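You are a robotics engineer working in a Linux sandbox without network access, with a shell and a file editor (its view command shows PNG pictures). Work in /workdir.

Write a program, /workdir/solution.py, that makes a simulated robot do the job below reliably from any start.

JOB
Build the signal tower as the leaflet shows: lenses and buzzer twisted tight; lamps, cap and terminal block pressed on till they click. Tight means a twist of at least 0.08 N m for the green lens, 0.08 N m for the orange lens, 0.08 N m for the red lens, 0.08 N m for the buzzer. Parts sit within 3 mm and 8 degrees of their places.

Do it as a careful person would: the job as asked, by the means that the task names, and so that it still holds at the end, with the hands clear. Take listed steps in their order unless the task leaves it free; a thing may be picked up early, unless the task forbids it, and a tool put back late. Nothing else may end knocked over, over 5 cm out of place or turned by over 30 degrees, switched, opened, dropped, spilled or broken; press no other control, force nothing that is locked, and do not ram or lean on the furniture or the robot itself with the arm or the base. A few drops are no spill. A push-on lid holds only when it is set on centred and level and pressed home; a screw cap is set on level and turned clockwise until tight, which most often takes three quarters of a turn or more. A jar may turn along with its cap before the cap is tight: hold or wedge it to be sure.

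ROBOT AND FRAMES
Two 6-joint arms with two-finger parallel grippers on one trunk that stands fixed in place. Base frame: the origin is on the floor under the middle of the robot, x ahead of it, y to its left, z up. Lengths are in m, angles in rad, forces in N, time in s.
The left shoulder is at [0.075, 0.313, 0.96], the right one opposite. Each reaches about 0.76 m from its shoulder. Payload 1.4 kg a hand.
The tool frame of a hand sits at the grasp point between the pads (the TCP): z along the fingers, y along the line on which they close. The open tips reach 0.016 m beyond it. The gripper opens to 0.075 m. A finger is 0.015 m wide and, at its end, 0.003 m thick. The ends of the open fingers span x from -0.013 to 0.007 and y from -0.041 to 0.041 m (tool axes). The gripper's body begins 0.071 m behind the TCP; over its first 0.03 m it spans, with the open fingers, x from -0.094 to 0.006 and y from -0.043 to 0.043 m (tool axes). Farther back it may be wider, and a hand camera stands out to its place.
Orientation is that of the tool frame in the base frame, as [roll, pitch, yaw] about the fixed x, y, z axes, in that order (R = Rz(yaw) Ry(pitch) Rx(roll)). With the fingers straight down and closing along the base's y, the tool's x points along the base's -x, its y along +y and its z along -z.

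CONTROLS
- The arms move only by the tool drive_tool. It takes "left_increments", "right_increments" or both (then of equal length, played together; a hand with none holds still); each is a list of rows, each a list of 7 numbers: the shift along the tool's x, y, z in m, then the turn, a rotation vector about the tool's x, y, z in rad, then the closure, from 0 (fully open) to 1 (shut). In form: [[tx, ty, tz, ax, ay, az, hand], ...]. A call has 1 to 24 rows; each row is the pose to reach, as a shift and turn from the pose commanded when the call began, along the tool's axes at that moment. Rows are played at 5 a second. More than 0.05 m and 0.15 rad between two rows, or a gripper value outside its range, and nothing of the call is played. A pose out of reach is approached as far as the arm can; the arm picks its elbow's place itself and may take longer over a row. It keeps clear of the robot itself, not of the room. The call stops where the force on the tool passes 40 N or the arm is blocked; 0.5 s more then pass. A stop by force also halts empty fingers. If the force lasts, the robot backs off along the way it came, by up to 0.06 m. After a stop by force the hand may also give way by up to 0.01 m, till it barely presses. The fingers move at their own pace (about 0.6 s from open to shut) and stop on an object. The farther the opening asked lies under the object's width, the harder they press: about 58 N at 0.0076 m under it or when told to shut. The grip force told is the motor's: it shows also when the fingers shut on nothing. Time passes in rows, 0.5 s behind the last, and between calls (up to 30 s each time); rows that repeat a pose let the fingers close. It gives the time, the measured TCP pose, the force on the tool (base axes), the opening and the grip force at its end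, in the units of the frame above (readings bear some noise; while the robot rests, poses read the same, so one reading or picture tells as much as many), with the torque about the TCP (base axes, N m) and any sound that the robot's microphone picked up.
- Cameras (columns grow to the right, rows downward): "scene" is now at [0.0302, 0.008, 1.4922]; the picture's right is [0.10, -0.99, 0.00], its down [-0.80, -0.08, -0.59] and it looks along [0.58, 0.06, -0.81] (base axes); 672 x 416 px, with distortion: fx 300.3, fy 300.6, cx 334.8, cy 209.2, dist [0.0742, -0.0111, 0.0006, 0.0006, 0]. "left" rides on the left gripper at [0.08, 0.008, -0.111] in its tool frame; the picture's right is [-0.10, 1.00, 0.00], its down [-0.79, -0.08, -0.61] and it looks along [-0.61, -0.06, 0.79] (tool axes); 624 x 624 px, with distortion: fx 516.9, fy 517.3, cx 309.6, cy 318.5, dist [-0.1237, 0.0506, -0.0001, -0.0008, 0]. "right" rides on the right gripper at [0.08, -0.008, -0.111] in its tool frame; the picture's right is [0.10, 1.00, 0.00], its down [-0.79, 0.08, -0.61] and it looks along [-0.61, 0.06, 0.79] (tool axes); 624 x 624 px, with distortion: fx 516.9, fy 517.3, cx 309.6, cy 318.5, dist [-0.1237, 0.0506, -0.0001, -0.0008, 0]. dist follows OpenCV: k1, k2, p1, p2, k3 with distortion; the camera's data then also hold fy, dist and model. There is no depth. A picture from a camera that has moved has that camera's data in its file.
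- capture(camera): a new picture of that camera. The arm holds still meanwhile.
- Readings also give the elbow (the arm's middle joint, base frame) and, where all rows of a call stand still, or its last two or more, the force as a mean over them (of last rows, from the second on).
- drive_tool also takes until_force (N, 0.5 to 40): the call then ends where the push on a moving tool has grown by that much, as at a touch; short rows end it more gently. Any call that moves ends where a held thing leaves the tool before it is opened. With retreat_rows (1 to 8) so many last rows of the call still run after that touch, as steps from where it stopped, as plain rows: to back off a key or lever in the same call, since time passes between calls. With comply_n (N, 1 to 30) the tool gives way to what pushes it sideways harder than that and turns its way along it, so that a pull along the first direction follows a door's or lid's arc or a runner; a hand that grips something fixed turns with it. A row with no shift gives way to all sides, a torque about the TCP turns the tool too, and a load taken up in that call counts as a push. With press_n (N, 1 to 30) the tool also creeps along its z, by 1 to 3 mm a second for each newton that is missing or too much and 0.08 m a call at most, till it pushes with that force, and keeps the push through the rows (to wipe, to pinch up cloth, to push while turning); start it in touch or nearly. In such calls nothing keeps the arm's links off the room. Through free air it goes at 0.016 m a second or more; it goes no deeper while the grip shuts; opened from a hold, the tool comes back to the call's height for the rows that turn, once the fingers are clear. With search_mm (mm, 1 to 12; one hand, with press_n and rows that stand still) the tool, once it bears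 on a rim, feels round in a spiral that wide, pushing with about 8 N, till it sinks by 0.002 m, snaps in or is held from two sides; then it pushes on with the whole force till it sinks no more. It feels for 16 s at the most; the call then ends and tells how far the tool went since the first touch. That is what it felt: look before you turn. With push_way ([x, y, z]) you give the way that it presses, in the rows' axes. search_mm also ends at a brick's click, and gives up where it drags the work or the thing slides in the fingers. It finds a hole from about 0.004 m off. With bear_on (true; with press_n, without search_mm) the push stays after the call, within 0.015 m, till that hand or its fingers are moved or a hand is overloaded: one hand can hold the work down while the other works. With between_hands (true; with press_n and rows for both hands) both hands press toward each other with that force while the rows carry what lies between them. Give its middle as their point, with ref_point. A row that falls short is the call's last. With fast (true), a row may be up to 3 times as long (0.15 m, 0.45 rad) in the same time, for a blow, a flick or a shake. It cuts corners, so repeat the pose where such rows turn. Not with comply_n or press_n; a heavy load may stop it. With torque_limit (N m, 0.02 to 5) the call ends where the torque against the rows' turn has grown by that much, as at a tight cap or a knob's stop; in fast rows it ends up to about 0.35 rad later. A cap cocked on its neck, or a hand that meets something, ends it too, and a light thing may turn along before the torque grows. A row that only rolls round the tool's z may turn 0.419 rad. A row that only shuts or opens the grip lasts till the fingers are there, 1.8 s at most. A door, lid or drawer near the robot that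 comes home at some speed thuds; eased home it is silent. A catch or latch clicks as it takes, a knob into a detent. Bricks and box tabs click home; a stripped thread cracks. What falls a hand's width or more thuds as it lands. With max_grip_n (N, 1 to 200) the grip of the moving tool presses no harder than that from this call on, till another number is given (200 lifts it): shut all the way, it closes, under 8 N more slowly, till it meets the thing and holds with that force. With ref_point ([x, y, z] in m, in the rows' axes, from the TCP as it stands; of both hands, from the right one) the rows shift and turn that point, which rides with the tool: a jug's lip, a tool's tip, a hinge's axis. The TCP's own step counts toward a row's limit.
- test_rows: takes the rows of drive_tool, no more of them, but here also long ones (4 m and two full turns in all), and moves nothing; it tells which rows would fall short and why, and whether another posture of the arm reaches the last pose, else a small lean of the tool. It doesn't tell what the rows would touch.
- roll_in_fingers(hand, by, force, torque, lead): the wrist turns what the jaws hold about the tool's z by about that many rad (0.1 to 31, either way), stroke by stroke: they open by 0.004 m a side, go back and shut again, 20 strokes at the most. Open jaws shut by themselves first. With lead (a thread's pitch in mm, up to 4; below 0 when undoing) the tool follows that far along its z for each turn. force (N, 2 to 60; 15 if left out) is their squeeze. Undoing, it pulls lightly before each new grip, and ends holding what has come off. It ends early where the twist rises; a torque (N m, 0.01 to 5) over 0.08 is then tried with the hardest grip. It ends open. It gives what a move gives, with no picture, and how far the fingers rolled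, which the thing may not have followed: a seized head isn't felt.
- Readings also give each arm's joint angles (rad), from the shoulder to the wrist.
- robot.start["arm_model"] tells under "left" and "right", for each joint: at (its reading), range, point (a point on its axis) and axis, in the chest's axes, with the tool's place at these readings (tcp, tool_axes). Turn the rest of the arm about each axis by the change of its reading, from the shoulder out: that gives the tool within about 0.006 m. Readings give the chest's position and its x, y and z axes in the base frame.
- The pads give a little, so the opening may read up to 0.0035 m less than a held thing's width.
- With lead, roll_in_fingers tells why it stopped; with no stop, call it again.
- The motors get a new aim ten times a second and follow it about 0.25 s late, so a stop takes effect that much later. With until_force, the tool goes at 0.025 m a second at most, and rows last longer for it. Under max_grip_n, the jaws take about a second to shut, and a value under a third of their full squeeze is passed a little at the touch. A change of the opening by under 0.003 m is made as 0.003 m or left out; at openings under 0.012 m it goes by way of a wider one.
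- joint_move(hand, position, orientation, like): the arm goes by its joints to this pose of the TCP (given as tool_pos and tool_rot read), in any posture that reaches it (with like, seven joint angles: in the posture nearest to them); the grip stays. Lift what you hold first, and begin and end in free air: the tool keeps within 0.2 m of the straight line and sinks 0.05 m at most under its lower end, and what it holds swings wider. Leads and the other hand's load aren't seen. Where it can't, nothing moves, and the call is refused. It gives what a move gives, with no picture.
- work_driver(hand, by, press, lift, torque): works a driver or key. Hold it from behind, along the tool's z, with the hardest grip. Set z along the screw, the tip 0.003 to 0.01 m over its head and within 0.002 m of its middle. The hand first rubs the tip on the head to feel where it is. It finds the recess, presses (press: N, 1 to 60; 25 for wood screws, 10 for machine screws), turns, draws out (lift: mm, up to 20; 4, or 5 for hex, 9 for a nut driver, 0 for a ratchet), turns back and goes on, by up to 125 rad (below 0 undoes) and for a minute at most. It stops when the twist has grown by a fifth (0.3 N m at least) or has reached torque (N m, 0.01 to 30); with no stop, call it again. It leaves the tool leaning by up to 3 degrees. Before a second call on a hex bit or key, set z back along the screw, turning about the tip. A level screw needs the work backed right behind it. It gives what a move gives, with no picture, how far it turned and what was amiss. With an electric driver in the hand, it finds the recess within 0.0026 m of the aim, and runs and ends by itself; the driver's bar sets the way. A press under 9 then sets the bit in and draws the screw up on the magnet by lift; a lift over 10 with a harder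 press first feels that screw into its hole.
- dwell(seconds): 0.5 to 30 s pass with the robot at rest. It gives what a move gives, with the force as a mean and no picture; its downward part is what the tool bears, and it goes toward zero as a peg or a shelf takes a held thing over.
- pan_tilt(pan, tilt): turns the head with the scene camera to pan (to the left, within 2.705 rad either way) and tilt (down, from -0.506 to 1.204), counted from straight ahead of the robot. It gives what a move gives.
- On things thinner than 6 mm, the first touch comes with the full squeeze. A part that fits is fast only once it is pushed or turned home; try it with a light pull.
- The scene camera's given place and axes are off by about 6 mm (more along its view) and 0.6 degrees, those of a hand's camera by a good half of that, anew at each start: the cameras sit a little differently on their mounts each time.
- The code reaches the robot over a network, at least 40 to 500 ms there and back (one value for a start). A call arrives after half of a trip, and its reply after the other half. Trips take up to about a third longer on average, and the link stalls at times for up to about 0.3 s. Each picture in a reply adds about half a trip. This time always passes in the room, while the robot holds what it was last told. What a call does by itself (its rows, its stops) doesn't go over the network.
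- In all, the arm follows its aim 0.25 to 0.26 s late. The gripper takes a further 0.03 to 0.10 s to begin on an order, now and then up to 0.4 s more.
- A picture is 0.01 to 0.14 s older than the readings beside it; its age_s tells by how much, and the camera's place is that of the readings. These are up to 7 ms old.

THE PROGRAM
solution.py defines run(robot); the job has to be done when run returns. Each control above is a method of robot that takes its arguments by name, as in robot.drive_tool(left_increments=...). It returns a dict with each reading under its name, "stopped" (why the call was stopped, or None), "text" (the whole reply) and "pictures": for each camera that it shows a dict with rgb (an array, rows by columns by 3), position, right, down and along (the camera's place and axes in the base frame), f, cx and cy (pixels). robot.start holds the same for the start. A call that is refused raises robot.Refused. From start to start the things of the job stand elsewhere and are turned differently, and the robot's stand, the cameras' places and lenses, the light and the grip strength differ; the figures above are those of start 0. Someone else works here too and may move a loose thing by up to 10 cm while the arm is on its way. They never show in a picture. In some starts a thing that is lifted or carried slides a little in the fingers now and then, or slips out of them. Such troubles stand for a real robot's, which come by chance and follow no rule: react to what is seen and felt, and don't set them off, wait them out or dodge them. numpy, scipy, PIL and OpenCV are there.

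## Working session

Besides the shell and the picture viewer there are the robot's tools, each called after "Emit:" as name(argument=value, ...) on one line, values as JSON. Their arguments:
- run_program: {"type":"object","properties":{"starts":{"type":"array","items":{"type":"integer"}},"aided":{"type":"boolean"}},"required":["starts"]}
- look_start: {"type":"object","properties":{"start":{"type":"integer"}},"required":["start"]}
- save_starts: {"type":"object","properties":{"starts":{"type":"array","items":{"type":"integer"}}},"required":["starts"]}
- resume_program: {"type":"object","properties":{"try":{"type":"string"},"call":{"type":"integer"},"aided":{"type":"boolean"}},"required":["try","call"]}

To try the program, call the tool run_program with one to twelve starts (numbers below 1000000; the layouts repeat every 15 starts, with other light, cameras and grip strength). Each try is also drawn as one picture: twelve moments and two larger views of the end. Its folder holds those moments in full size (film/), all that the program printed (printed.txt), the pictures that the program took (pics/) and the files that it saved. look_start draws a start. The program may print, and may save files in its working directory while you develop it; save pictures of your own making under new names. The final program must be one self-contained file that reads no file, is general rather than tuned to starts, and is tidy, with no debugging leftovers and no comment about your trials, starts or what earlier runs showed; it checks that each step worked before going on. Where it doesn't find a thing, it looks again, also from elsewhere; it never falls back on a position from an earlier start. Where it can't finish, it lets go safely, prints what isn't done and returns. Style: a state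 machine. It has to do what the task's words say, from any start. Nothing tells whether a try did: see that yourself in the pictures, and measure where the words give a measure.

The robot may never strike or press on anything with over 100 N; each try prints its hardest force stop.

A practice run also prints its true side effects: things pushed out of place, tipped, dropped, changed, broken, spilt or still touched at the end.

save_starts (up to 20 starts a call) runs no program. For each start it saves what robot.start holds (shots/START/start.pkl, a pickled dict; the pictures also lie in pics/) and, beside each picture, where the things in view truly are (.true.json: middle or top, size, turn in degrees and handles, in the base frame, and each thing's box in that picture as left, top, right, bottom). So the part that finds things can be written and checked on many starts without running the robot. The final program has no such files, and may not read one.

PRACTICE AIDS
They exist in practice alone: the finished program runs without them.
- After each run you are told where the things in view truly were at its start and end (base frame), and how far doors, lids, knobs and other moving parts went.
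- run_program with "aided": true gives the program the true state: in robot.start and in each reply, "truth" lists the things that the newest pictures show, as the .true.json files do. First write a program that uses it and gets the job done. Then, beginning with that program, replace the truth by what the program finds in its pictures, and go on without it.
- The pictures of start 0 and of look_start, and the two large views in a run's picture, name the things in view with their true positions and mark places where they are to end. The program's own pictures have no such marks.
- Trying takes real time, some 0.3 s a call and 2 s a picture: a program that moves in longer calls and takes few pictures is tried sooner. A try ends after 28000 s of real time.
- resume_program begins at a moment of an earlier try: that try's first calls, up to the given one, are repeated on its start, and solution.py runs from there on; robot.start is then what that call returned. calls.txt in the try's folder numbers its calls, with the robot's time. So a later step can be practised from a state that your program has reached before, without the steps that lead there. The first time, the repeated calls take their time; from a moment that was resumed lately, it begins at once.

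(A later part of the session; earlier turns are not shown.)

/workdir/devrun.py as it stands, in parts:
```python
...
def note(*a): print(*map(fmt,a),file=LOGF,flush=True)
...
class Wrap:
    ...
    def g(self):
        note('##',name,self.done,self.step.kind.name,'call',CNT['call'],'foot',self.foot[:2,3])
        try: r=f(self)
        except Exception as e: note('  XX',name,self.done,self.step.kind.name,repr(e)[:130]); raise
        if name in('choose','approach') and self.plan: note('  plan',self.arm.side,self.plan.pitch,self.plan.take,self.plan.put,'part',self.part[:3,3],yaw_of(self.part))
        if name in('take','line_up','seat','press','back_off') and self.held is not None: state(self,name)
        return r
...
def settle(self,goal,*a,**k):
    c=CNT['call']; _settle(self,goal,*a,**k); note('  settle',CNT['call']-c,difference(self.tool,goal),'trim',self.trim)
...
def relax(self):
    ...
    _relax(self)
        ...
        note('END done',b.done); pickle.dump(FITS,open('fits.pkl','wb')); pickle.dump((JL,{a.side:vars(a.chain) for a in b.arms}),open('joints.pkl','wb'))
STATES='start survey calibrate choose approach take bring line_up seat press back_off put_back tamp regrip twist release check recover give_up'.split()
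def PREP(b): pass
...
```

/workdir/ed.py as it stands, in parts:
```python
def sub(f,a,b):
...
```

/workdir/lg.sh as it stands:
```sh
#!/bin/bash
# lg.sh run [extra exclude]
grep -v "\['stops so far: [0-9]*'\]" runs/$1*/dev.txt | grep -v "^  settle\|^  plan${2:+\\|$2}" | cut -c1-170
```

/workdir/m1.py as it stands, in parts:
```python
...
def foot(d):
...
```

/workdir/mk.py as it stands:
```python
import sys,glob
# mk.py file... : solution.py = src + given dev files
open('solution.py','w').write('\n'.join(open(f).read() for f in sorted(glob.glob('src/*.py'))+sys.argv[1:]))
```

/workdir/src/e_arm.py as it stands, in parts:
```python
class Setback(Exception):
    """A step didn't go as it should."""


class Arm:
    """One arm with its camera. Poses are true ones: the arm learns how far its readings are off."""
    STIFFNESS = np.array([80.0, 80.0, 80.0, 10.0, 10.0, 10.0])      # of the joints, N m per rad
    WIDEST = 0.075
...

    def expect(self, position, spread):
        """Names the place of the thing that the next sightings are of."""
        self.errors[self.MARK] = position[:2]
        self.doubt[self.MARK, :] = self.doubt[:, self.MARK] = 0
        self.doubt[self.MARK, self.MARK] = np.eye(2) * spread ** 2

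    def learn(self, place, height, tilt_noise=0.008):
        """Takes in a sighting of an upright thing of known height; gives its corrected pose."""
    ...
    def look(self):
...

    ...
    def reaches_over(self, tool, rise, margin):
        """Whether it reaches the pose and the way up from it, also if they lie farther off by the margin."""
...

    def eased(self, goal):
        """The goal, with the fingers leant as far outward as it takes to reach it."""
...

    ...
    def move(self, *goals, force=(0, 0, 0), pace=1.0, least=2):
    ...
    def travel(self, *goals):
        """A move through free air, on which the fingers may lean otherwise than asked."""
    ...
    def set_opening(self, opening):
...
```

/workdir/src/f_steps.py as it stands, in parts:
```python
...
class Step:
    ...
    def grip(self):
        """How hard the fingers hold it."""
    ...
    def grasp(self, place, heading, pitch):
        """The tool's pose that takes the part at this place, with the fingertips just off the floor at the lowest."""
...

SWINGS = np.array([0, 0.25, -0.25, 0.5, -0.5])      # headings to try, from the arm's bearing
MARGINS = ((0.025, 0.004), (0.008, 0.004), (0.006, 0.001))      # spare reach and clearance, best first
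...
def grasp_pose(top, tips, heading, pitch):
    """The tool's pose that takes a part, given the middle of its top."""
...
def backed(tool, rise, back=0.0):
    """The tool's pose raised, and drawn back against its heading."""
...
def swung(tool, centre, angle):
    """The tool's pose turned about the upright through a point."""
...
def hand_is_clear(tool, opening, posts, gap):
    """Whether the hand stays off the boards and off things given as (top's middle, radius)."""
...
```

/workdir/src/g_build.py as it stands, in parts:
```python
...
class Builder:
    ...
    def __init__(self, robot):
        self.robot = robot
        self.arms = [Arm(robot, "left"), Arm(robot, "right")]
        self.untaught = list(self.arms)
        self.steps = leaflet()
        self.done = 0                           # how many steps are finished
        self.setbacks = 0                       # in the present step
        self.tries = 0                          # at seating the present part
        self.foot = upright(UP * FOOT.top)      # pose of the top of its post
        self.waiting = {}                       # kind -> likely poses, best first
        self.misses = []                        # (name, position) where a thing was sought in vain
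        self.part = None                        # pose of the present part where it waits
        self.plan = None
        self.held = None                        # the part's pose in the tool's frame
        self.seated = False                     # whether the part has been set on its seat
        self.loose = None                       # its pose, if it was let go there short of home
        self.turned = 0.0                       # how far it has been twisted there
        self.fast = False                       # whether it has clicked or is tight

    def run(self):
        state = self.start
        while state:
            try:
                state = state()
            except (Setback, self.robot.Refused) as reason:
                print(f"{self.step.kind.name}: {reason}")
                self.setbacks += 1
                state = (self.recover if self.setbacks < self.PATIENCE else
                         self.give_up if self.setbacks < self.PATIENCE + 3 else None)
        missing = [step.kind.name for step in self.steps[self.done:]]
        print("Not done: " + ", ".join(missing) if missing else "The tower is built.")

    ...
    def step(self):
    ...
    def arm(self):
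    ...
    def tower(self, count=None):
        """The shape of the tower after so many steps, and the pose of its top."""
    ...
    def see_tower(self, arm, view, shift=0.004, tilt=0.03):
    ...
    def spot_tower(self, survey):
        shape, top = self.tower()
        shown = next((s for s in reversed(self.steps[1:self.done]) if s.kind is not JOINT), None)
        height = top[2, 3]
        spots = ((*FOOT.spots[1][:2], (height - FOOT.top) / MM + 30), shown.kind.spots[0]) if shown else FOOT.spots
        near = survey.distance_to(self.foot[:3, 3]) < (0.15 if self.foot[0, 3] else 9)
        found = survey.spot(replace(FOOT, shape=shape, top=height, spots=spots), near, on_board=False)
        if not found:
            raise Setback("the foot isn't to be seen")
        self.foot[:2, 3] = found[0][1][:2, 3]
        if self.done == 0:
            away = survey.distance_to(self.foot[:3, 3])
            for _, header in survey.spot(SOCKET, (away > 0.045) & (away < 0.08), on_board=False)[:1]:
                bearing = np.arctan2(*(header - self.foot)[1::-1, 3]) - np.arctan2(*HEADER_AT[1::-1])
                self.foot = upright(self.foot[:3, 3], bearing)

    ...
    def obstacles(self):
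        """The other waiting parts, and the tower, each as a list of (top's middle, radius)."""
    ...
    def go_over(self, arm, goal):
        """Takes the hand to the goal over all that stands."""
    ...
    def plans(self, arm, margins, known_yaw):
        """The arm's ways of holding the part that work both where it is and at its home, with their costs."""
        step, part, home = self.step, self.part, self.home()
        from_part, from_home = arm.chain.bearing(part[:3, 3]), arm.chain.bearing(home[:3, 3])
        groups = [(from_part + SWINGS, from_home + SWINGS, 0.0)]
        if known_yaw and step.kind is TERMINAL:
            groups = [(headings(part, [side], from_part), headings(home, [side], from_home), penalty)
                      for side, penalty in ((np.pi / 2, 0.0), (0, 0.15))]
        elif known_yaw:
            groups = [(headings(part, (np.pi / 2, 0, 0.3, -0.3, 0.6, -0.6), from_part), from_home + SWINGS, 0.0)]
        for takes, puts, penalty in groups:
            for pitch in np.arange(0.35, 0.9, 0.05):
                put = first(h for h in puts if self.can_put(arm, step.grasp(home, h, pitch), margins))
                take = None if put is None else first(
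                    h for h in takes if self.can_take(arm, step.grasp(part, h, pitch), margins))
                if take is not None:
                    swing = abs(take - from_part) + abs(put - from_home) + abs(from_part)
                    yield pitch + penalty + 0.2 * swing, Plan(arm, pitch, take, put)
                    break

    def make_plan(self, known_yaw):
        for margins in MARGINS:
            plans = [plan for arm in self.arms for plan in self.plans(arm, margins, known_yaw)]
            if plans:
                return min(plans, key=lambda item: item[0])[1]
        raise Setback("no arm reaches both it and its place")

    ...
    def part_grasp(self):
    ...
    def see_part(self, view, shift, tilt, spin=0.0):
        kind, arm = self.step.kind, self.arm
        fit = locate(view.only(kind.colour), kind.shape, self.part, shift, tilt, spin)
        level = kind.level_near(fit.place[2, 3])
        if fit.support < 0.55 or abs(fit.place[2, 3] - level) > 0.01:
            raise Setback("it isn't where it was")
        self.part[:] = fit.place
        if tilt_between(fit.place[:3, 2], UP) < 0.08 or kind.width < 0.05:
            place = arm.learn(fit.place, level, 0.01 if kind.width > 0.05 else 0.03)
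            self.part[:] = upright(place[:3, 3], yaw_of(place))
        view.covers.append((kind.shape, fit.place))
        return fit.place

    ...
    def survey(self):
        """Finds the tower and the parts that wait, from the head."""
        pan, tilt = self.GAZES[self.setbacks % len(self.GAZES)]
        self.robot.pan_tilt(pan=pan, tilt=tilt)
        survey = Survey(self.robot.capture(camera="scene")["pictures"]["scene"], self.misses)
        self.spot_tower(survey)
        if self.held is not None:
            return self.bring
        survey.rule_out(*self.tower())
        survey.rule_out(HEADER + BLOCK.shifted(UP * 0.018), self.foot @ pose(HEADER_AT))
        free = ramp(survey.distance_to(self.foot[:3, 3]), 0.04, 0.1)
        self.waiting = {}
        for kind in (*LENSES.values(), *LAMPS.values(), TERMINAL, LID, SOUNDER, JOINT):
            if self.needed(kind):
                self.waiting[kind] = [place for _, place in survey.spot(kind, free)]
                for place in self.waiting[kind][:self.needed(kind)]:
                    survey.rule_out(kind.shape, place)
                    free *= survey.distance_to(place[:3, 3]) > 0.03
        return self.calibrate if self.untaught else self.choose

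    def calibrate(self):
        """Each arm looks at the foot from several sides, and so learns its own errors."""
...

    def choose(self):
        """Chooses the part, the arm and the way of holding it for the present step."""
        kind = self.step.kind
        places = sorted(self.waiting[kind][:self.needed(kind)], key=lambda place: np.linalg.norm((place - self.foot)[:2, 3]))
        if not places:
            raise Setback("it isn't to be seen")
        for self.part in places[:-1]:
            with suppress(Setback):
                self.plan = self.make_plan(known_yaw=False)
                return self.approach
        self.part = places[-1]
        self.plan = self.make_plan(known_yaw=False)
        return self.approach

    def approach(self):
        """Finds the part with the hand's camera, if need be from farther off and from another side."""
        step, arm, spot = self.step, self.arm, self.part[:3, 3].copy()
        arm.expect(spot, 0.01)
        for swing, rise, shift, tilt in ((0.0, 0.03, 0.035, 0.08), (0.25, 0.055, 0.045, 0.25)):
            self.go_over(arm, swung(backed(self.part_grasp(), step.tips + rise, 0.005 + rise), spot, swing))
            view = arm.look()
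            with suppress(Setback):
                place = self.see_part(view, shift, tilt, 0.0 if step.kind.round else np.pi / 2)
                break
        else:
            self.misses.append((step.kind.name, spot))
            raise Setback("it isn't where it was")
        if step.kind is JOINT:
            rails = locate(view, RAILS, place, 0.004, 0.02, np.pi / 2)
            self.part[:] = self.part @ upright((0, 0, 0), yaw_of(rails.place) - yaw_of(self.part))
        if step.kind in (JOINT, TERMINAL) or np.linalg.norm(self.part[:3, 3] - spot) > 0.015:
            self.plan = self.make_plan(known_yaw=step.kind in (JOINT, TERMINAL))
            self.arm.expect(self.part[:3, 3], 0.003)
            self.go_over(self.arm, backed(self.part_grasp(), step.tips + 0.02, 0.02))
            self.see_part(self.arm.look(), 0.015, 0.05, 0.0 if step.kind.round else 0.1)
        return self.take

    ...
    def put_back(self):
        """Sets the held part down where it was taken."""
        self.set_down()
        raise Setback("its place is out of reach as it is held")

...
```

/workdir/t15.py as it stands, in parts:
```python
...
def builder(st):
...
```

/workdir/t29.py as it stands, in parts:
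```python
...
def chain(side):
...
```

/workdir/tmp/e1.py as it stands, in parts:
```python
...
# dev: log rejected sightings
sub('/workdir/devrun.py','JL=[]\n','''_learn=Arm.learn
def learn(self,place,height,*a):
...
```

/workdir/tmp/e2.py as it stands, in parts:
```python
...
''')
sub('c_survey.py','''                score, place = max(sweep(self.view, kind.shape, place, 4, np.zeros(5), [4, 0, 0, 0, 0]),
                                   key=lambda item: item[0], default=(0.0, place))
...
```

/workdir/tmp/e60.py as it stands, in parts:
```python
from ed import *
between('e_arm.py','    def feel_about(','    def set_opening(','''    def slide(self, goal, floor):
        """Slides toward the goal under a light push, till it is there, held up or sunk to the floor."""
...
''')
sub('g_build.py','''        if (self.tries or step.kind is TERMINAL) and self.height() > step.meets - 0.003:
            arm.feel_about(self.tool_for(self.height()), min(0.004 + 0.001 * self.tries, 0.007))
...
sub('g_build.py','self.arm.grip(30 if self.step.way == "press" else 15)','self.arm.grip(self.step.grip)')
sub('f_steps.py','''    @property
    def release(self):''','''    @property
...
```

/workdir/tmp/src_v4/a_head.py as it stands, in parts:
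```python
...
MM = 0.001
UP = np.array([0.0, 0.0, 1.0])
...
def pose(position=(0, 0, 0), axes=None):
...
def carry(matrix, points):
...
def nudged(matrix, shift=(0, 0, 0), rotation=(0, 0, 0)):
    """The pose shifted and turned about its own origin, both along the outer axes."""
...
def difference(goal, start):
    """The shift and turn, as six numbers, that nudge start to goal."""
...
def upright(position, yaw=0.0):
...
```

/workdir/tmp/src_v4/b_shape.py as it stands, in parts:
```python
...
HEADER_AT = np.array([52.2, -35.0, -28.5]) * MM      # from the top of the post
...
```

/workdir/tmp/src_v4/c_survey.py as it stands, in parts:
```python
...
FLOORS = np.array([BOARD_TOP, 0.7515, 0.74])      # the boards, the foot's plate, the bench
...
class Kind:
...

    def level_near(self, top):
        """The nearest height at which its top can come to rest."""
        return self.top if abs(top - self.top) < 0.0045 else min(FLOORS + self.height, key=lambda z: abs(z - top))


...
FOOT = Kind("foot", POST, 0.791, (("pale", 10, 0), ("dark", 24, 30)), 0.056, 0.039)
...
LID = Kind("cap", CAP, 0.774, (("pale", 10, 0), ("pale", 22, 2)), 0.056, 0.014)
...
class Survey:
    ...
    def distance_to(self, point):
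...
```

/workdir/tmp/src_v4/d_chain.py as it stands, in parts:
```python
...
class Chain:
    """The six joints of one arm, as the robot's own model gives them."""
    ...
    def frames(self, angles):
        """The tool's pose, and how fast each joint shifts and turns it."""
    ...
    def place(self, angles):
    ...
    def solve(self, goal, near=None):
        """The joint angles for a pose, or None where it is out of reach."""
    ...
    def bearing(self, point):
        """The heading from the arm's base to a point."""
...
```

View /workdir/runs/023_start58/pics/043_right.png

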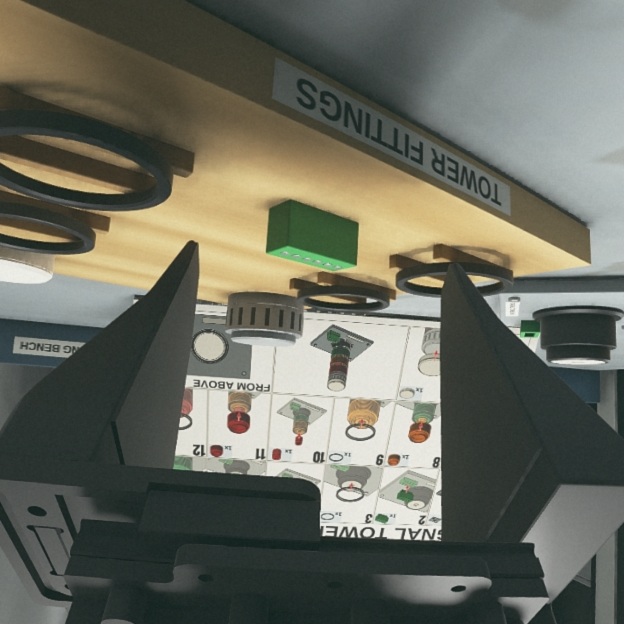

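```bash
cd /workdir; ./lg.sh 023_start50 | grep -B4 -A12 "XX"; echo =====; ./lg.sh 023_start55 | grep -B10 -A32 "XX" | cut -c1-200; echo ====;  ./lg.sh 023_start54 | grep -B8 -A3 "## back_off"; echo ====; ./lg.sh 023_start46 | grep -B8 -A6 "## tamp\|## regrip"
```

```text
## approach 11 buzzer call 434 foot [494.2 200.8]
  fit 131 see_part [5.3 -1.7 -1.0|-0.4 0.1 0.0] sup 0.89 sc 0.56 n 350 1.0s
## take 11 buzzer call 436 foot [494.2 200.8]
  fit 132 see_part [1.7 -0.7 0.2|0.2 -0.2 0.0] sup 0.08 sc 0.09 n 458 0.6s
  XX take 11 buzzer Setback("it isn't where it was")
## recover 11 buzzer call 439 foot [494.2 200.8]
## survey 11 buzzer call 441 foot [494.2 200.8]
  scene pic 77
## choose 11 buzzer call 443 foot [488.1 201.8]
## approach 11 buzzer call 443 foot [488.1 201.8]
  fit 133 see_part [9.2 -2.4 0.3|-0.3 0.0 0.0] sup 0.83 sc 0.49 n 345 1.2s
## take 11 buzzer call 446 foot [488.1 201.8]
  fit 134 see_part [-0.1 -0.5 -0.9|-0.3 -0.2 -0.0] sup 0.85 sc 0.54 n 451 0.6s
    take [-5.8 -239.2 -118.7|0.4 0.8 -26.0] F [9.7, -7.0, -2.1] Tz -0.04 w 0.0547 15.9
## bring 11 buzzer call 453 foot [488.1 201.8]
  fit 135 see_held [0.2 -1.5 -5.2|-0.5 2.4 0.0] sup 0.40 sc 0.28 n 442 0.4s
  fit 136 see_held [-1.2 -0.1 -7.0|-1.0 -3.9 -0.0] sup 0.79 sc 0.60 n 448 0.7s
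=====
  fit 142 check [-0.1 0.0 0.2|0.1 0.2 0.0] sup 0.81 sc 0.59 n 1690 2.4s
  fit 143 check [0.1 -0.1 -0.2|0.2 0.5 0.0] sup 0.94 sc 0.56 n 156 0.1s
## choose 11 buzzer call 461 foot [446.8 162.7]
## approach 11 buzzer call 461 foot [446.8 162.7]
  fit 144 see_part [-4.3 6.9 -1.3|-0.2 0.0 0.0] sup 0.95 sc 0.59 n 389 1.2s
## take 11 buzzer call 464 foot [446.8 162.7]
  fit 145 see_part [-0.5 0.1 -0.8|-0.2 0.1 -0.0] sup 0.94 sc 0.59 n 456 0.6s
    take [46.1 -147.8 -118.8|0.3 0.8 -14.3] F [-0.6, -0.1, -1.4] Tz 0.01 w 0.0546 16.7
## bring 11 buzzer call 472 foot [446.8 162.7]
  !! 473 drive_tool ['stopped in row 10 (left hand): the held thing left the tool; the commanded pose is now the'] tool [490.7 16.3 802.1] w 0.0377
  XX bring 11 buzzer Setback('the left arm stopped: stopped in row 10 (left hand): the held thing left the tool; the commanded pose is now the measured
## recover 11 buzzer call 473 foot [446.8 162.7]
## survey 11 buzzer call 476 foot [446.8 162.7]
  scene pic 82
## choose 11 buzzer call 478 foot [451.8 159.2]
## approach 11 buzzer call 478 foot [451.8 159.2]
  fit 146 see_part [-0.7 9.6 -0.8|-0.2 0.0 -0.0] sup 0.90 sc 0.55 n 368 1.1s
## take 11 buzzer call 481 foot [451.8 159.2]
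  fit 147 see_part [-1.5 -1.5 -0.5|-0.2 0.2 -0.0] sup 0.95 sc 0.61 n 469 0.6s
    take [39.0 -154.6 -117.0|0.2 0.5 -15.4] F [4.5, -3.5, -1.7] Tz -0.01 w 0.0546 15.9
## bring 11 buzzer call 490 foot [451.8 159.2]
  fit 148 see_held [-0.0 0.1 1.3|-0.0 0.2 0.0] sup 0.87 sc 0.66 n 455 0.4s
  fit 149 see_held [-0.1 0.1 1.3|-0.0 0.2 0.0] sup 0.87 sc 0.66 n 455 0.7s
  fit 150 see_tower [-3.9 3.4 0.7|0.1 0.1 -0.0] sup 0.84 sc 0.61 n 1103 3.0s
## line_up 11 buzzer call 495 foot [448.4 162.2]
  fit 151 see_held [-0.0 0.0 0.0|0.1 0.1 -0.0] sup 0.86 sc 0.66 n 444 0.4s
  fit 152 see_held [-0.0 0.0 0.0|0.1 0.1 -0.0] sup 0.87 sc 0.66 n 444 0.6s
  fit 153 see_tower [-0.2 0.3 0.5|0.1 0.0 -0.0] sup 0.86 sc 0.63 n 1172 1.7s
    line_up [0.1 0.2 9.0|0.1 0.6 0.1] F [0.5, -0.1, 0.1] Tz -0.02 w 0.0546 16.3
## seat 11 buzzer call 498 foot [448.2 162.4]
    seat [0.1 0.2 2.8|0.2 0.7 0.1] F [-0.8, 0.0, 0.5] Tz 0.01 w 0.0546 16.7
## twist 11 buzzer call 500 foot [448.2 162.4]
    stroke [1.1 -0.9 2.5|-0.2 -0.4 -22.5] F [-1.7, -0.9, 3.0] Tz 0.04 w 0.0547 6.9
    stroke [0.1 -0.2 -1.9|0.0 0.2 -22.5] F [-1.3, -0.6, 2.3] Tz 0.06 w 0.0547 12
    stroke [0.3 -0.7 -0.8|0.1 -0.1 -22.8] F [-1.8, 0.3, 1.7] Tz 0.05 w 0.0547 6.1
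    stroke [0.2 -0.1 -0.2|-0.3 0.0 -21.9] F [-2.5, -0.6, 2.5] Tz 0.16 w 0.0547 10.6
    stroke [0.4 -0.1 -2.0|-0.5 0.1 -6.3] F [-2.4, -1.3, -1.2] Tz 0.53 w 0.0552 12.8
    stroke [1.8 -0.8 -0.5|-0.3 -0.2 -7.2] F [-0.4, -0.1, 0.0] Tz 0.35 w 0.0553 9.3
## release 11 buzzer call 530 foot [448.2 162.4]
## check 11 buzzer call 533 foot [448.2 162.4]
  fit 154 check [-0.1 0.3 1.2|-0.1 -0.2 -0.0] sup 0.92 sc 0.68 n 430 0.6s
## choose 12 cap call 534 foot [448.2 162.4]
## approach 12 cap call 534 foot [448.2 162.4]
====
  fit 45 see_tower [0.1 -0.0 0.2|-0.2 -0.3 -0.0] sup 0.74 sc 0.51 n 584 0.6s
    line_up [0.2 -0.1 12.5|0.3 0.2 -0.1] F [-1.2, 1.4, -0.9] Tz -0.02 w 0.0247 28
## seat 2 green lamp call 122 foot [513.0 -32.9]
    slide True 5 [-0.1 -0.1 6.8]
    seat [-0.1 -0.0 6.8|1.1 1.6 -0.1] F [-4.7, 3.0, 4.2] Tz 0.04 w 0.0247 28.9
## press 2 green lamp call 129 foot [513.0 -32.9]
    push 19 False [1.5 -1.0 10.1|-0.6 -0.7 -0.2] F [-3.6, 2.2, 1.2] Tz 0 w 0.0247 28.5
    press [1.5 -1.0 10.1|-0.6 -0.7 -0.2] F [-3.6, 2.2, 1.2] Tz 0 w 0.0247 28.5
## back_off 2 green lamp call 130 foot [513.0 -32.9]
  fit 46 see_held [0.0 0.0 0.0|0.1 0.0 -0.0] sup 0.89 sc 0.56 n 211 0.4s
  fit 47 see_held [0.0 0.0 0.0|0.1 0.0 -0.0] sup 0.89 sc 0.56 n 211 0.5s
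  fit 48 see_tower [0.1 0.2 0.2|-0.2 -0.3 0.0] sup 0.74 sc 0.50 n 605 0.7s
====
## seat 10 joint ring call 458 foot [528.5 93.1]
    slide True 3 [-0.0 0.0 7.7]
    seat [-0.0 -0.0 7.7|0.3 -0.6 0.2] F [2.6, 2.6, 2.2] Tz 0.01 w 0.0544 14.2
## release 10 joint ring call 463 foot [528.5 93.1]
## check 10 joint ring call 466 foot [528.5 93.1]
  fit 147 check [0.1 0.3 0.5|0.1 0.0 0.0] sup 0.66 sc 0.51 n 940 2.0s
  fit 148 check [-0.2 0.3 -0.3|-0.3 -0.0 0.0] sup 0.25 sc 0.19 n 157 0.1s
  fit 149 check [1.9 2.7 1.3|-10.3 7.4 0.0] sup 0.89 sc 0.57 n 149 0.9s
## tamp 10 joint ring call 467 foot [528.5 93.1]
## check 10 joint ring call 474 foot [528.5 93.1]
  fit 150 check [0.5 -0.4 -0.3|-0.0 0.1 -0.0] sup 0.82 sc 0.64 n 1057 2.3s
  fit 151 check [0.9 0.8 -0.1|-0.4 0.2 0.0] sup 0.94 sc 0.68 n 113 0.1s
## choose 11 buzzer call 475 foot [528.5 93.1]
## approach 11 buzzer call 475 foot [528.5 93.1]
  fit 152 see_part [-0.3 0.6 0.9|-0.1 0.6 0.0] sup 0.85 sc 0.59 n 346 1.3s
```

```bash
cd /workdir; cat t15.py; cat t32.py | head -40
```

```text
from dv import *
class R: pass
K={'terminal block':TERMINAL,'joint ring':JOINT,'buzzer':SOUNDER,'tower cap':LID,**{k.name:k for k in[*LAMPS.values(),*LENSES.values()]}}
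def truth(st):
    T={}
    for f in glob.glob(f'shots/{st}/pics/*.true.json'):
        t=json.load(open(f)); t=t if isinstance(t,list) else t.get('things',t)
        for x in t: T[(x['name'],*x['centre'][:2])]=x
    return list(T.values())
def builder(st):
    r=R(); r.start=pickle.load(open(f'shots/{st}/start.pkl','rb')); b=Builder(r)
    for x in truth(st):
        p=upright([*x['centre'][:2],x['foot_top_z'][1]],np.radians(x['yaw']))
        if x['name']=='tower foot': b.foot=p
        elif x['name'] in K: b.waiting.setdefault(K[x['name']],[]).append(p)
    return b
if __name__=='__main__':
  for st in map(int,sys.argv[1:]):
    b=builder(st); out=[]
    for i,s in enumerate(b.steps):
        b.done=i
        if not b.waiting.get(s.kind): out.append('  ?  '); continue
        try:
            b.choose()
            if not s.kind.round: b.plan=b.make_plan(True)
            out.append('%s%.2f'%(b.arm.side[0].upper(),b.plan.pitch))
        except Setback as e: out.append(' XXX ')
        b.waiting[s.kind]=[p for p in b.waiting[s.kind] if p is not b.part]
    print('%2d'%st,*out)
from t15 import *
for st in map(int,sys.argv[1:]):
    res=[]
    for ang in np.arange(0,360,60):
        b=builder(st); f0=b.foot[:2,3].copy(); b.foot[:2,3]+=0.08*np.array([np.cos(np.radians(ang)),np.sin(np.radians(ang))]); bad=[]
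        for i,s in enumerate(b.steps):
            b.done=i
            try:
                b.choose()
                if not s.kind.round: b.plan=b.make_plan(True)
            except Setback as e: bad.append(i)
            b.waiting[s.kind]=[p for p in b.waiting[s.kind] if p is not b.part]
        res.append('%d:%s'%(ang,','.join(map(str,bad)) or '-'))
    print(st,f0.round(2),*res,flush=True)
```

```bash
cd /workdir; python3 mk.py; cat dv.py | head -20; cat > t39.py <<'EOF'
from t15 import *
b=builder(0); arm=b.arms[0]; p0=arm.chain.points[0]; print(p0, b.arms[1].chain.points[0])
b.waiting={}
for i in (0,1,2,3,5,6,7,8,9,10,11,12):
    b.done=i; s=b.step; out=[]
    for pitch in (0.35,0.55,0.7,0.85):
        lo,hi=0.4,0.85
        for _ in range(8):
            r=(lo+hi)/2; tool=s.grasp(upright([p0[0]+r,p0[1],s.top]),0,pitch)
            if arm.reaches_over(tool,s.clears+0.015,0.006): lo=r
            else: hi=r
        t=s.grasp(upright([p0[0]+0.4,p0[1],s.kind.top]),0,pitch)
        out.append('%.2f:%.3f%s'%(pitch,lo,'' if hand_is_clear(t,0.07,[],0.001) else '!'))
    print(i,s.kind.name,*out)
for st in range(15):
    b=builder(st); f=b.foot[:3,3]; h=carry(b.foot,HEADER_AT)
    print(st,f[:2].round(3),[round(float(np.linalg.norm((f-a.chain.points[0])[:2])),3) for a in b.arms],[round(float(np.linalg.norm((h-a.chain.points[0])[:2])),3) for a in b.arms], 'left->cap %.3f'%np.linalg.norm((b.waiting[LID][0][:3,3]-b.arms[0].chain.points[0])[:2]))
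EOF
time python3 t39.py
```

```text
"""dev helpers around the sources"""
import os
os.environ["OPENBLAS_NUM_THREADS"]="1"
import glob,pickle,json,sys,time
for _f in sorted(glob.glob('/workdir/src/*.py')): exec(compile(open(_f).read(),_f,'exec'))
np.set_printoptions(precision=2,suppress=True,linewidth=170)
from vis import load
def overlay(items,out='tmp/a.png',size=380,cols=5,gamma=0.7):
    """items: (view,[(shape,place)],label)"""
    ims=[]
    for v,things,label in items:
        px=[v.outline(s,p,1.5*MM)[1] for s,p in things]; allp=np.vstack(px+[v.project(things[0][1][:3,3])[None]])
        im=(255*(v.rgb[:,:,::-1]/255.)**gamma).astype('u1'); c=(allp.min(0)+allp.max(0))/2; h=np.ptp(allp,axis=0).max()/2+15; k=size/2/h
        if v.rgb.shape[0]==v.rgb.shape[1]: k=-k
        M=np.array([[k,0,size/2-k*c[0]],[0,k,size/2-k*c[1]]]); im=cv2.warpAffine(im,M,(size,size),flags=cv2.INTER_CUBIC)
        for p,col in zip(px,[(255,255,0),(255,0,255),(0,255,255)]*3):
            for q in p@M[:,:2].T+M[:,2]: cv2.circle(im,(int(q[0]*16),int(q[1]*16)),13,col,-1,cv2.LINE_AA,4)
        cv2.putText(im,label,(3,14),0,0.45,(0,0,0),3); cv2.putText(im,label,(3,14),0,0.45,(255,255,255),1); ims.append(im)
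    while len(ims)%cols and len(ims)>cols: ims.append(ims[0]*0)
    cv2.imwrite(out,np.vstack([np.hstack(ims[i:i+cols]) for i in range(0,len(ims),cols)]))
[0.06 0.3  0.92] [ 0.06 -0.3   0.92]
0 terminal block 0.35:0.553 0.55:0.606 0.70:0.644 0.85:0.681
1 joint ring 0.35:0.558 0.55:0.611 0.70:0.650 0.85:0.685
2 green lamp 0.35:0.551 0.55:0.606 0.70:0.644 0.85:0.679
3 green lens 0.35:0.544 0.55:0.599 0.70:0.637 0.85:0.676
5 orange lamp 0.35:0.541 0.55:0.595 0.70:0.636 0.85:0.674
6 orange lens 0.35:0.530 0.55:0.586 0.70:0.627 0.85:0.667
7 joint ring 0.35:0.537 0.55:0.593 0.70:0.634 0.85:0.672
8 red lamp 0.35:0.527 0.55:0.583 0.70:0.625 0.85:0.664
9 red lens 0.35:0.514 0.55:0.571 0.70:0.614 0.85:0.655
10 joint ring 0.35:0.523 0.55:0.579 0.70:0.621 0.85:0.662
11 buzzer 0.35:0.516 0.55:0.572 0.70:0.614 0.85:0.657
12 cap 0.35:0.504 0.55:0.562 0.70:0.606 0.85:0.648
0 [0.53 0.09] [0.514, 0.608] [0.461, 0.616] left->cap 0.793
1 [0.53 0.09] [0.512, 0.609] [0.521, 0.556] left->cap 0.794
2 [0.51 0.04] [0.515, 0.563] [0.499, 0.5] left->cap 0.811Traceback (most recent call last):
  File "/workdir/t39.py", line 17, in <module>
    print(st,f[:2].round(3),[round(float(np.linalg.norm((f-a.chain.points[0])[:2])),3) for a in b.arms],[round(float(np.linalg.norm((h-a.chain.points[0])[:2])),3) for a in b.arms], 'left->cap %.3f'%np.linalg.norm((b.waiting[LID][0][:3,3]-b.arms[0].chain.points[0])[:2]))
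                                                                                                                                                                                                                      ~~~~~~~~~^^^^^
KeyError: Kind(name='cap', shape=Shape(profiles=[array([[ 0.  ,  0.  ,  0.  ],
       [ 0.03,  0.  ,  0.2 ],
       [ 0.03, -0.  ,  0.2 ],
       [ 0.03, -0.01,  0.  ],
       [ 0.  , -0.01,  0.  ]])], lines=[], tubes=[(np.float64(0.0), np.float64(0.026000000000000002), np.float64(-0.0022), np.float64(0.0)), (np.float64(0.0), np.float64(0.028), np.float64(-0.014), np.float64(-0.0021000000000000003))], blocks=[]), top=0.774, spots=(('pale', 10, 0), ('pale', 22, 2)), width=0.056, height=0.014, round=True)

real	0m9.202s
user	0m8.348s
sys	0m0.554s
```

```bash
cd /workdir; cat > tmp/e61.py <<'EOF'
from ed import *
sub('e_arm.py','''    """A step didn't go as it should."""
''','''    """A step didn't go as it should."""


class OutOfReach(Setback):
    """The tower stands too far off for the present part."""
''')
sub('e_arm.py','''    def expect(self, position, spread):''','''    def height_doubt(self, tool):
        """By how much the tool's height may be off at about this pose."""
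        links = self.chain.solve(self.eased(tool))
        rates = self.chain.frames(links)[1][2]
        row = np.r_[rates, rates * (links - Chain.MIDDLE), 0, UP, 0, 0]
        return float(np.sqrt(row @ self.doubt @ row))

    def expect(self, position, spread):''')
sub('c_survey.py','''    def level_near(self, top):
        """The nearest height at which its top can come to rest."""
        return self.top if abs(top - self.top) < 0.0045 else min(FLOORS + self.height, key=lambda z: abs(z - top))
''','''    def level_near(self, top, doubt):
        """The likeliest height at which its top has come to rest."""
        if abs(top - self.top) < 0.0045 + doubt:
            return self.top
        return min(FLOORS + self.height, key=lambda level: abs(level - top))
''')
sub('g_build.py','''        level = kind.level_near(fit.place[2, 3])
        if fit.support < 0.55 or abs(fit.place[2, 3] - level) > 0.01:
''','''        doubt = 4 * max(arm.height_doubt(arm.tool) - 0.002, 0)
        level = kind.level_near(fit.place[2, 3], doubt)
        if fit.support < 0.55 or abs(fit.place[2, 3] - level) > 0.01 + doubt:
''')
EOF
PYTHONPATH=. python3 tmp/e61.py
cat > t40.py <<'EOF'
# height doubt after a simulated calibration
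from t15 import *
for st in map(int,sys.argv[1:]):
    b=builder(st); out=[]
    for arm in b.arms:
        arm.expect(b.foot[:3,3],0.008); bearing=arm.chain.bearing(b.foot[:3,3])
        for swing,rise in ((0,0.055),(0.45,0.025),(-0.45,0.025),(0,0.02)):
            arm.motors=arm.chain.solve(arm.eased(backed(grasp_pose(b.foot[:3,3],0,bearing+swing,0.5),rise,0.8*rise))); arm.learn(b.foot,FOOT.top)
    for i in (0,1,2,3):
        b.done=i
        if not b.waiting.get(b.step.kind): continue
        b.choose(); out.append('%d %s p%.2f %.1f'%(i,b.arm.side[0],b.plan.pitch,1e3*b.arm.height_doubt(backed(b.part_grasp(),0.04,0.035))))
    print(st,*out,sep=' | ')
EOF
python3 t40.py 0 1 3 10 12 13 14
```

```text
0 | 0 r p0.70 5.7 | 1 r p0.65 3.9 | 2 l p0.35 0.9 | 3 l p0.60 1.1
1 | 0 r p0.45 5.4 | 1 r p0.65 5.8 | 2 l p0.35 2.4 | 3 l p0.35 0.5
3 | 0 r p0.65 5.8 | 1 r p0.55 4.4 | 2 l p0.50 3.4 | 3 l p0.55 0.6
10 | 0 r p0.40 4.7 | 1 l p0.35 1.2 | 2 l p0.35 0.5 | 3 l p0.35 1.9
12 | 0 r p0.45 3.2 | 1 r p0.50 2.6 | 2 l p0.35 0.6 | 3 l p0.45 2.1
13 | 0 l p0.75 1.3 | 1 r p0.65 5.1 | 2 l p0.55 4.5 | 3 l p0.55 1.2
14 | 0 l p0.35 1.3 | 1 l p0.35 0.9 | 2 l p0.35 1.2 | 3 l p0.35 1.3
```

```bash
cd /workdir; cat > tmp/e62.py <<'EOF'
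from ed import *
sub('g_build.py','''        doubt = 4 * max(arm.height_doubt(arm.tool) - 0.002, 0)
''','''        doubt = 8 * max(arm.height_doubt(arm.tool) - 0.0015, 0) + 0.004 * max(self.setbacks - 1, 0)
''')
sub('g_build.py','''        arm.expect(spot, 0.01)
        for swing, rise, shift, tilt in ((0.0, 0.03, 0.035, 0.08), (0.25, 0.055, 0.045, 0.25)):
            self.go_over(arm, swung(backed(self.part_grasp(), step.tips + rise, 0.005 + rise), spot, swing))
            view = arm.look()
            with suppress(Setback):
                place = self.see_part(view, shift, tilt, 0.0 if step.kind.round else np.pi / 2)
                break
        else:
            self.misses.append((step.kind.name, spot))
            raise Setback("it isn't where it was")
''','''        arm.expect(spot, 0.01)
        self.misses.append((step.kind.name, spot))
        spare = step.tips + 3 * arm.height_doubt(self.part_grasp())
        for swing, rise, shift, tilt in ((0.0, 0.027, 0.035, 0.08), (0.25, 0.052, 0.045, 0.25)):
            self.go_over(arm, swung(backed(self.part_grasp(), spare + rise, 0.008 + rise), spot, swing))
            view = arm.look()
            with suppress(Setback):
                place = self.see_part(view, shift, tilt, 0.0 if step.kind.round else np.pi / 2)
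                break
        else:
            raise Setback("it isn't where it was")
        self.misses.pop()
''')
sub('g_build.py','raise Setback("no arm reaches both it and its place")','raise OutOfReach("no arm reaches both it and its place")')
sub('g_build.py','raise Setback("its place is out of reach as it is held")','raise OutOfReach("its place is out of reach as it is held")')
sub('g_build.py','''                self.setbacks += 1
''','''                self.setbacks += 1
                self.too_far = isinstance(reason, OutOfReach)
''')
sub('g_build.py','''        self.waiting = {}                       # kind -> likely poses, best first
''','''        self.stand = None                       # where the foot was first seen
        self.too_far = False                    # whether the last setback was for lack of reach
        self.waiting = {}                       # kind -> likely poses, best first
''')
sub('g_build.py','''        self.foot[:2, 3] = found[0][1][:2, 3]
''','''        self.foot[:2, 3] = found[0][1][:2, 3]
        if self.stand is None:
            self.stand = self.foot[:3, 3].copy()
''')
sub('g_build.py','''< (0.15 if self.foot[0, 3] else 9)''','''< (np.inf if self.stand is None else 0.15)''')
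sub('g_build.py','''                    free *= survey.distance_to(place[:3, 3]) > 0.03
        return''','''                    free *= survey.distance_to(place[:3, 3]) > 0.03
        if self.too_far and np.linalg.norm(self.stand - self.foot[:3, 3]) > 0.02:
            return self.draw_back
        return''')
sub('g_build.py','''    def choose(self):''','''    def draw_back(self):
        """Draws a tower that has been moved out of reach back to where it stood."""
        self.too_far = False
        top = max([FOOT.top] + [step.top for step in self.steps[:self.done] if step.way == "twist"])
        posts = [*itertools.chain(*self.obstacles()), (carry(self.foot, HEADER_AT + UP * 0.018), 0.019)]
        rise = self.tower()[1][2, 3] - top + 0.05

        def hold():
            return grasp_pose(np.r_[self.foot[:2, 3], top], 0.026, arm.chain.bearing(self.foot[:3, 3]) + swing, pitch)

        for pitch, swing, arm in itertools.product(PITCHES, SWINGS, self.arms):
            if hand_is_clear(hold(), 0.072, posts, 0.002) and arm.reaches_over(hold(), rise, 0.01):
                break
        else:
            raise Setback("no arm reaches the tower")
        arm.expect(self.foot[:3, 3], 0.01)
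        arm.set_opening(arm.WIDEST)
        for spare, shift in ((0.02, 0.03), (0.0, 0.006)):
            self.go_over(arm, backed(hold(), rise + spare, 0.015 + spare))
            self.see_tower(arm, arm.look(), shift, 0.06)
        arm.travel(backed(hold(), rise - 0.015))
        arm.settle(hold(), 1.5 * MM, 2 * MM)
        arm.grip(20)
        arm.move(*np.linspace(hold(), nudged(hold(), self.stand - self.foot[:3, 3]), 5), force=3 * UP, pace=0.3)
        arm.relax()
        arm.set_opening(arm.WIDEST)
        arm.move(backed(arm.tool, rise), pace=0.5)
        return self.recover

    def choose(self):''')
sub('g_build.py','for pitch in np.arange(0.35, 0.9, 0.05):','for pitch in PITCHES:')
sub('f_steps.py','''SWINGS = ''','''PITCHES = np.arange(0.35, 0.9, 0.05)      # how far the fingers may lean outward
SWINGS = ''')
sub('/workdir/devrun.py',"give_up'.split()","give_up draw_back'.split()")
EOF
PYTHONPATH=. python3 tmp/e62.py; python3 mk.py devrun.py; grep -n "places\[:-1\]" -A8 src/g_build.py
```

```text
300:        for self.part in places[:-1]:
301-            with suppress(Setback):
302-                self.plan = self.make_plan(known_yaw=False)
303-                return self.approach
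304-        self.part = places[-1]
305-        self.plan = self.make_plan(known_yaw=False)
306-        return self.approach
307-
308-    def approach(self):
```

Emit:
run_program(starts=[45,58])

```text
start 45: the program ran to its end; ended at 1171 s after 537 calls; force stops 0; side effects: none; picture: runs/024_start45/film.png
truly, at the start (base frame, m): tower foot middle [0.528, 0.088, 0.765], turned 159.0 degrees; joint ring middle [0.44, -0.107, 0.769], turned -76.0 degrees; joint ring middle [0.483, -0.278, 0.769], turned -76.0 degrees; joint ring middle [0.517, -0.088, 0.769], turned -76.0 degrees; joint ring middle [0.561, -0.258, 0.769], turned -76.0 degrees; green lamp middle [0.474, 0.488, 0.774], turned -84.0 degrees; green lens middle [0.657, 0.33, 0.781], turned -84.0 degrees; orange lamp middle [0.492, 0.313, 0.774], turned -84.0 degrees; orange lens middle [0.563, 0.409, 0.781], turned -84.0 degrees; red lamp middle [0.483, 0.4, 0.774], turned -84.0 degrees; red lens middle [0.638, 0.505, 0.781], turned -84.0 degrees; buzzer middle [0.6, -0.067, 0.776], turned -76.0 degrees; tower cap middle [0.643, -0.238, 0.767], turned -76.0 degrees; terminal block middle [0.461, -0.192, 0.765], turned -76.0 degrees; tower fittings board middle [0.539, -0.173, 0.753], turned -76.0 degrees; tower parts board middle [0.563, 0.409, 0.75], turned -84.0 degrees
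truly, at the end (base frame, m): tower foot middle [0.528, 0.088, 0.765], turned 159.0 degrees; joint ring middle [0.528, 0.088, 0.82], turned -59.0 degrees; joint ring middle [0.528, 0.088, 0.894], turned -50.0 degrees; joint ring middle [0.528, 0.088, 0.782], turned -60.0 degrees; joint ring middle [0.528, 0.088, 0.857], turned -50.0 degrees; green lens middle [0.528, 0.088, 0.807], turned 69.0 degrees; orange lens middle [0.528, 0.088, 0.844], turned 59.0 degrees; red lamp middle [0.528, 0.088, 0.879], turned -122.0 degrees; red lens middle [0.528, 0.088, 0.881], turned 52.0 degrees; buzzer middle [0.528, 0.088, 0.913], turned 120.0 degrees; tower cap middle [0.528, 0.088, 0.93], turned -43.0 degrees; terminal block middle [0.492, 0.138, 0.768], turned -21.0 degrees; tower parts board middle [0.563, 0.409, 0.75], turned -84.0 degrees; tower fittings board middle [0.539, -0.173, 0.753], turned -76.0 degrees
The tower is built.

start 58: the program ran to its end; ended at 1270 s after 582 calls; force stops 0; side effects: none; picture: runs/024_start58/film.png
truly, at the start (base frame, m): tower foot middle [0.57, 0.03, 0.765], turned 36.0 degrees; joint ring middle [0.464, -0.145, 0.769], turned -113.0 degrees; joint ring middle [0.394, -0.306, 0.769], turned -113.0 degrees; joint ring middle [0.538, -0.177, 0.769], turned -113.0 degrees; joint ring middle [0.468, -0.338, 0.769], turned -113.0 degrees; green lamp middle [0.421, 0.371, 0.774], turned -79.0 degrees; green lens middle [0.617, 0.231, 0.781], turned -79.0 degrees; orange lamp middle [0.455, 0.199, 0.774], turned -79.0 degrees; orange lens middle [0.517, 0.3, 0.781], turned -79.0 degrees; red lamp middle [0.438, 0.285, 0.774], turned -79.0 degrees; red lens middle [0.583, 0.403, 0.781], turned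 -79.0 degrees; buzzer middle [0.615, -0.21, 0.776], turned -113.0 degrees; tower cap middle [0.545, -0.372, 0.767], turned -113.0 degrees; terminal block middle [0.429, -0.225, 0.765], turned -113.0 degrees; tower fittings board middle [0.502, -0.257, 0.753], turned -113.0 degrees; tower parts board middle [0.517, 0.3, 0.75], turned -79.0 degrees
truly, at the end (base frame, m): tower foot middle [0.569, 0.03, 0.765], turned 34.0 degrees; joint ring middle [0.57, 0.03, 0.857], turned -57.0 degrees; joint ring middle [0.57, 0.03, 0.82], turned -115.0 degrees; joint ring middle [0.569, 0.03, 0.894], turned -58.0 degrees; green lens middle [0.569, 0.03, 0.807], turned 73.0 degrees; orange lens middle [0.569, 0.03, 0.844], turned 72.0 degrees; red lamp middle [0.57, 0.03, 0.879], turned -105.0 degrees; red lens middle [0.569, 0.03, 0.881], turned 61.0 degrees; buzzer middle [0.569, 0.03, 0.913], turned 88.0 degrees; tower cap middle [0.569, 0.03, 0.93], turned -72.0 degrees; terminal block middle [0.632, 0.031, 0.768], turned -145.0 degrees; tower fittings board middle [0.502, -0.257, 0.753], turned -113.0 degrees; tower parts board middle [0.517, 0.3, 0.75], turned -79.0 degrees
The tower is built.
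```

```bash
cd /workdir; ./lg.sh 021_start45 | head -24; ./lg.sh 024_start45 | head -16; ./lg.sh 024_start58 | grep -A22 "## choose 0"
```

```text
## start 0 terminal block call 0 foot [0.0 0.0]
## survey 0 terminal block call 4 foot [0.0 0.0]
  scene pic 1
## calibrate 0 terminal block call 6 foot [534.6 93.5]
  fit 0 find_fingers [-4.0 0.8 0.2|0.2 -0.0 0.1] sup 0.94 sc 0.80 n 232 0.6s
  fit 1 see_tower [-5.5 -9.3 0.8|-1.4 -0.6 0.0] sup 0.92 sc 0.69 n 335 1.2s
  fit 2 see_tower [19.1 20.0 29.1|8.3 2.6 -0.0] sup 0.35 sc 0.28 n 337 1.2s
  XX calibrate 0 terminal block Setback("the tower isn't where it was")
## recover 0 terminal block call 12 foot [532.9 91.6]
## survey 0 terminal block call 14 foot [532.9 91.6]
  scene pic 5
## calibrate 0 terminal block call 16 foot [615.0 110.0]
  fit 3 find_fingers [-0.1 -0.0 0.1|0.0 -0.0 0.1] sup 0.94 sc 0.80 n 234 0.4s
  fit 4 see_tower [-2.7 -0.2 -0.2|0.1 0.0 0.0] sup 0.95 sc 0.70 n 335 1.0s
  fit 5 see_tower [0.2 0.3 0.8|0.4 0.2 -0.0] sup 0.90 sc 0.66 n 393 1.1s
  fit 6 see_tower [0.1 -0.5 0.5|-0.3 -0.1 0.0] sup 0.92 sc 0.67 n 390 1.2s
  fit 7 see_tower [0.2 -0.0 0.0|0.1 0.2 0.0] sup 0.88 sc 0.66 n 420 0.6s
## calibrate 0 terminal block call 28 foot [613.7 109.7]
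  fit 8 find_fingers [3.6 0.1 0.5|-0.1 -0.2 -0.0] sup 0.90 sc 0.69 n 224 0.4s
  fit 9 see_tower [-4.2 -5.1 -0.6|0.0 -0.7 -0.0] sup 0.90 sc 0.70 n 293 1.1s
  fit 10 see_tower [1.4 -0.1 0.5|0.2 -0.1 -0.0] sup 0.90 sc 0.72 n 389 1.3s
  fit 11 see_tower [0.1 -1.1 -0.8|-0.6 0.1 0.0] sup 0.83 sc 0.64 n 390 1.3s
  fit 12 see_tower [0.4 0.5 1.4|-0.1 0.1 -0.0] sup 0.83 sc 0.67 n 382 0.7s
## choose 0 terminal block call 40 foot [613.8 109.5]
## start 0 terminal block call 0 foot [0.0 0.0]
## survey 0 terminal block call 4 foot [0.0 0.0]
  scene pic 1
## calibrate 0 terminal block call 6 foot [535.0 95.0]
  fit 0 find_fingers [-4.0 0.8 0.2|0.2 -0.0 0.1] sup 0.93 sc 0.80 n 234 0.5s
  fit 1 see_tower [-6.0 -10.7 0.9|-1.4 -0.6 0.0] sup 0.97 sc 0.71 n 325 1.1s
  fit 2 see_tower [0.5 0.6 0.2|0.6 0.3 -0.0] sup 0.93 sc 0.68 n 389 1.3s
  fit 3 see_tower [-0.3 -0.1 0.0|-0.1 0.1 0.0] sup 0.93 sc 0.67 n 408 1.3s
  fit 4 see_tower [0.2 -0.2 0.3|-0.1 -0.1 0.0] sup 0.95 sc 0.67 n 419 0.8s
## calibrate 0 terminal block call 18 foot [533.5 92.4]
  fit 5 find_fingers [3.6 0.3 -0.2|-0.1 -0.2 0.0] sup 0.92 sc 0.75 n 224 0.4s
  fit 6 see_tower [-4.2 -4.6 -1.2|0.6 -0.2 -0.0] sup 0.88 sc 0.68 n 325 1.1s
  fit 7 see_tower [1.1 0.6 1.5|0.4 -0.0 -0.0] sup 0.88 sc 0.66 n 377 1.2s
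  fit 8 see_tower [-0.5 -0.8 -0.3|-0.7 0.3 -0.0] sup 0.89 sc 0.67 n 381 1.3s
  fit 9 see_tower [0.3 -0.1 0.0|-0.1 0.1 -0.0] sup 0.87 sc 0.65 n 406 0.7s
## choose 0 terminal block call 30 foot [533.5 92.0]
## choose 0 terminal block call 30 foot [568.1 30.9]
## approach 0 terminal block call 30 foot [568.1 30.9]
  fit 10 see_part [2.2 -1.8 17.8|-1.4 -0.7 66.2] sup 0.92 sc 0.77 n 126 3.3s
  fit 11 see_part [-2.5 0.5 -1.2|-0.7 0.8 2.3] sup 0.86 sc 0.68 n 123 0.5s
## take 0 terminal block call 35 foot [568.1 30.9]
  fit 12 see_part [-0.2 -1.8 0.6|0.0 1.0 -1.2] sup 0.97 sc 0.76 n 159 0.2s
    take [-205.3 -263.5 20.5|-0.0 0.4 30.9] F [1.3, 0.4, -2.6] Tz 0.04 w 0.0129 57.1
## bring 0 terminal block call 42 foot [568.1 30.9]
  fit 13 see_held [0.1 0.9 -0.6|-0.8 0.0 -0.6] sup 0.82 sc 0.60 n 134 0.4s
  fit 14 see_held [0.2 1.0 -0.6|-0.9 -0.1 -0.5] sup 0.82 sc 0.60 n 135 0.4s
  fit 15 see_tower [-1.0 -1.1 0.1|0.2 0.1 -0.0] sup 0.94 sc 0.77 n 246 1.7s
## line_up 0 terminal block call 46 foot [568.3 30.6]
  fit 16 see_held [-0.4 -0.8 0.2|0.6 1.2 0.1] sup 0.81 sc 0.54 n 138 0.4s
  fit 17 see_held [-0.6 -1.3 0.3|1.0 1.8 -0.0] sup 0.82 sc 0.55 n 143 0.4s
  fit 18 see_tower [-0.4 0.7 -1.2|0.0 -0.1 0.0] sup 0.91 sc 0.72 n 391 0.8s
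  fit 19 see_held [-0.0 -0.2 -0.0|0.5 0.2 0.0] sup 0.81 sc 0.54 n 140 0.4s
  fit 20 see_held [0.1 -0.2 -0.1|0.8 0.3 -0.3] sup 0.82 sc 0.54 n 139 0.4s
  fit 21 see_tower [0.1 0.2 -0.2|0.1 -0.1 0.0] sup 0.91 sc 0.72 n 417 0.6s
  fit 22 see_held [-0.5 -0.1 0.2|-0.5 0.1 0.8] sup 0.83 sc 0.56 n 137 0.4s
  fit 23 see_held [-0.8 -0.3 0.2|-0.7 0.0 0.9] sup 0.83 sc 0.56 n 137 0.4s
  fit 24 see_tower [-0.4 0.8 0.4|0.0 -0.2 -0.0] sup 0.92 sc 0.72 n 411 0.6s
  fit 25 see_held [-0.2 -0.1 0.0|-0.0 0.1 0.2] sup 0.83 sc 0.56 n 141 0.3s
  fit 26 see_held [-0.3 -0.2 0.1|-0.0 0.1 0.2] sup 0.83 sc 0.57 n 142 0.3s
```

```bash
cd /workdir; cat > exp6.py <<'EOF'

def PREP(b):
    choose=b.choose; st={}
    def first_choose():
        if st: return choose()
        st['o']=b.stand; b.stand=b.foot[:3,3]+[0.07,0.0,0]
        try: return b.draw_back()
        finally: b.stand=st['o']
    b.choose=first_choose
_move=Arm.move
def move(self,*g,**k):
    _move(self,*g,**k)
    if traceback.extract_stack(limit=2)[0].name=='draw_back': note('   drag',difference(self.tool,g[-1]),B.robot.last[self.side+'_wrist_force'],self.opening)
Arm.move=move
EOF
python3 mk.py devrun.py exp6.py
```

```text
(no output)
```

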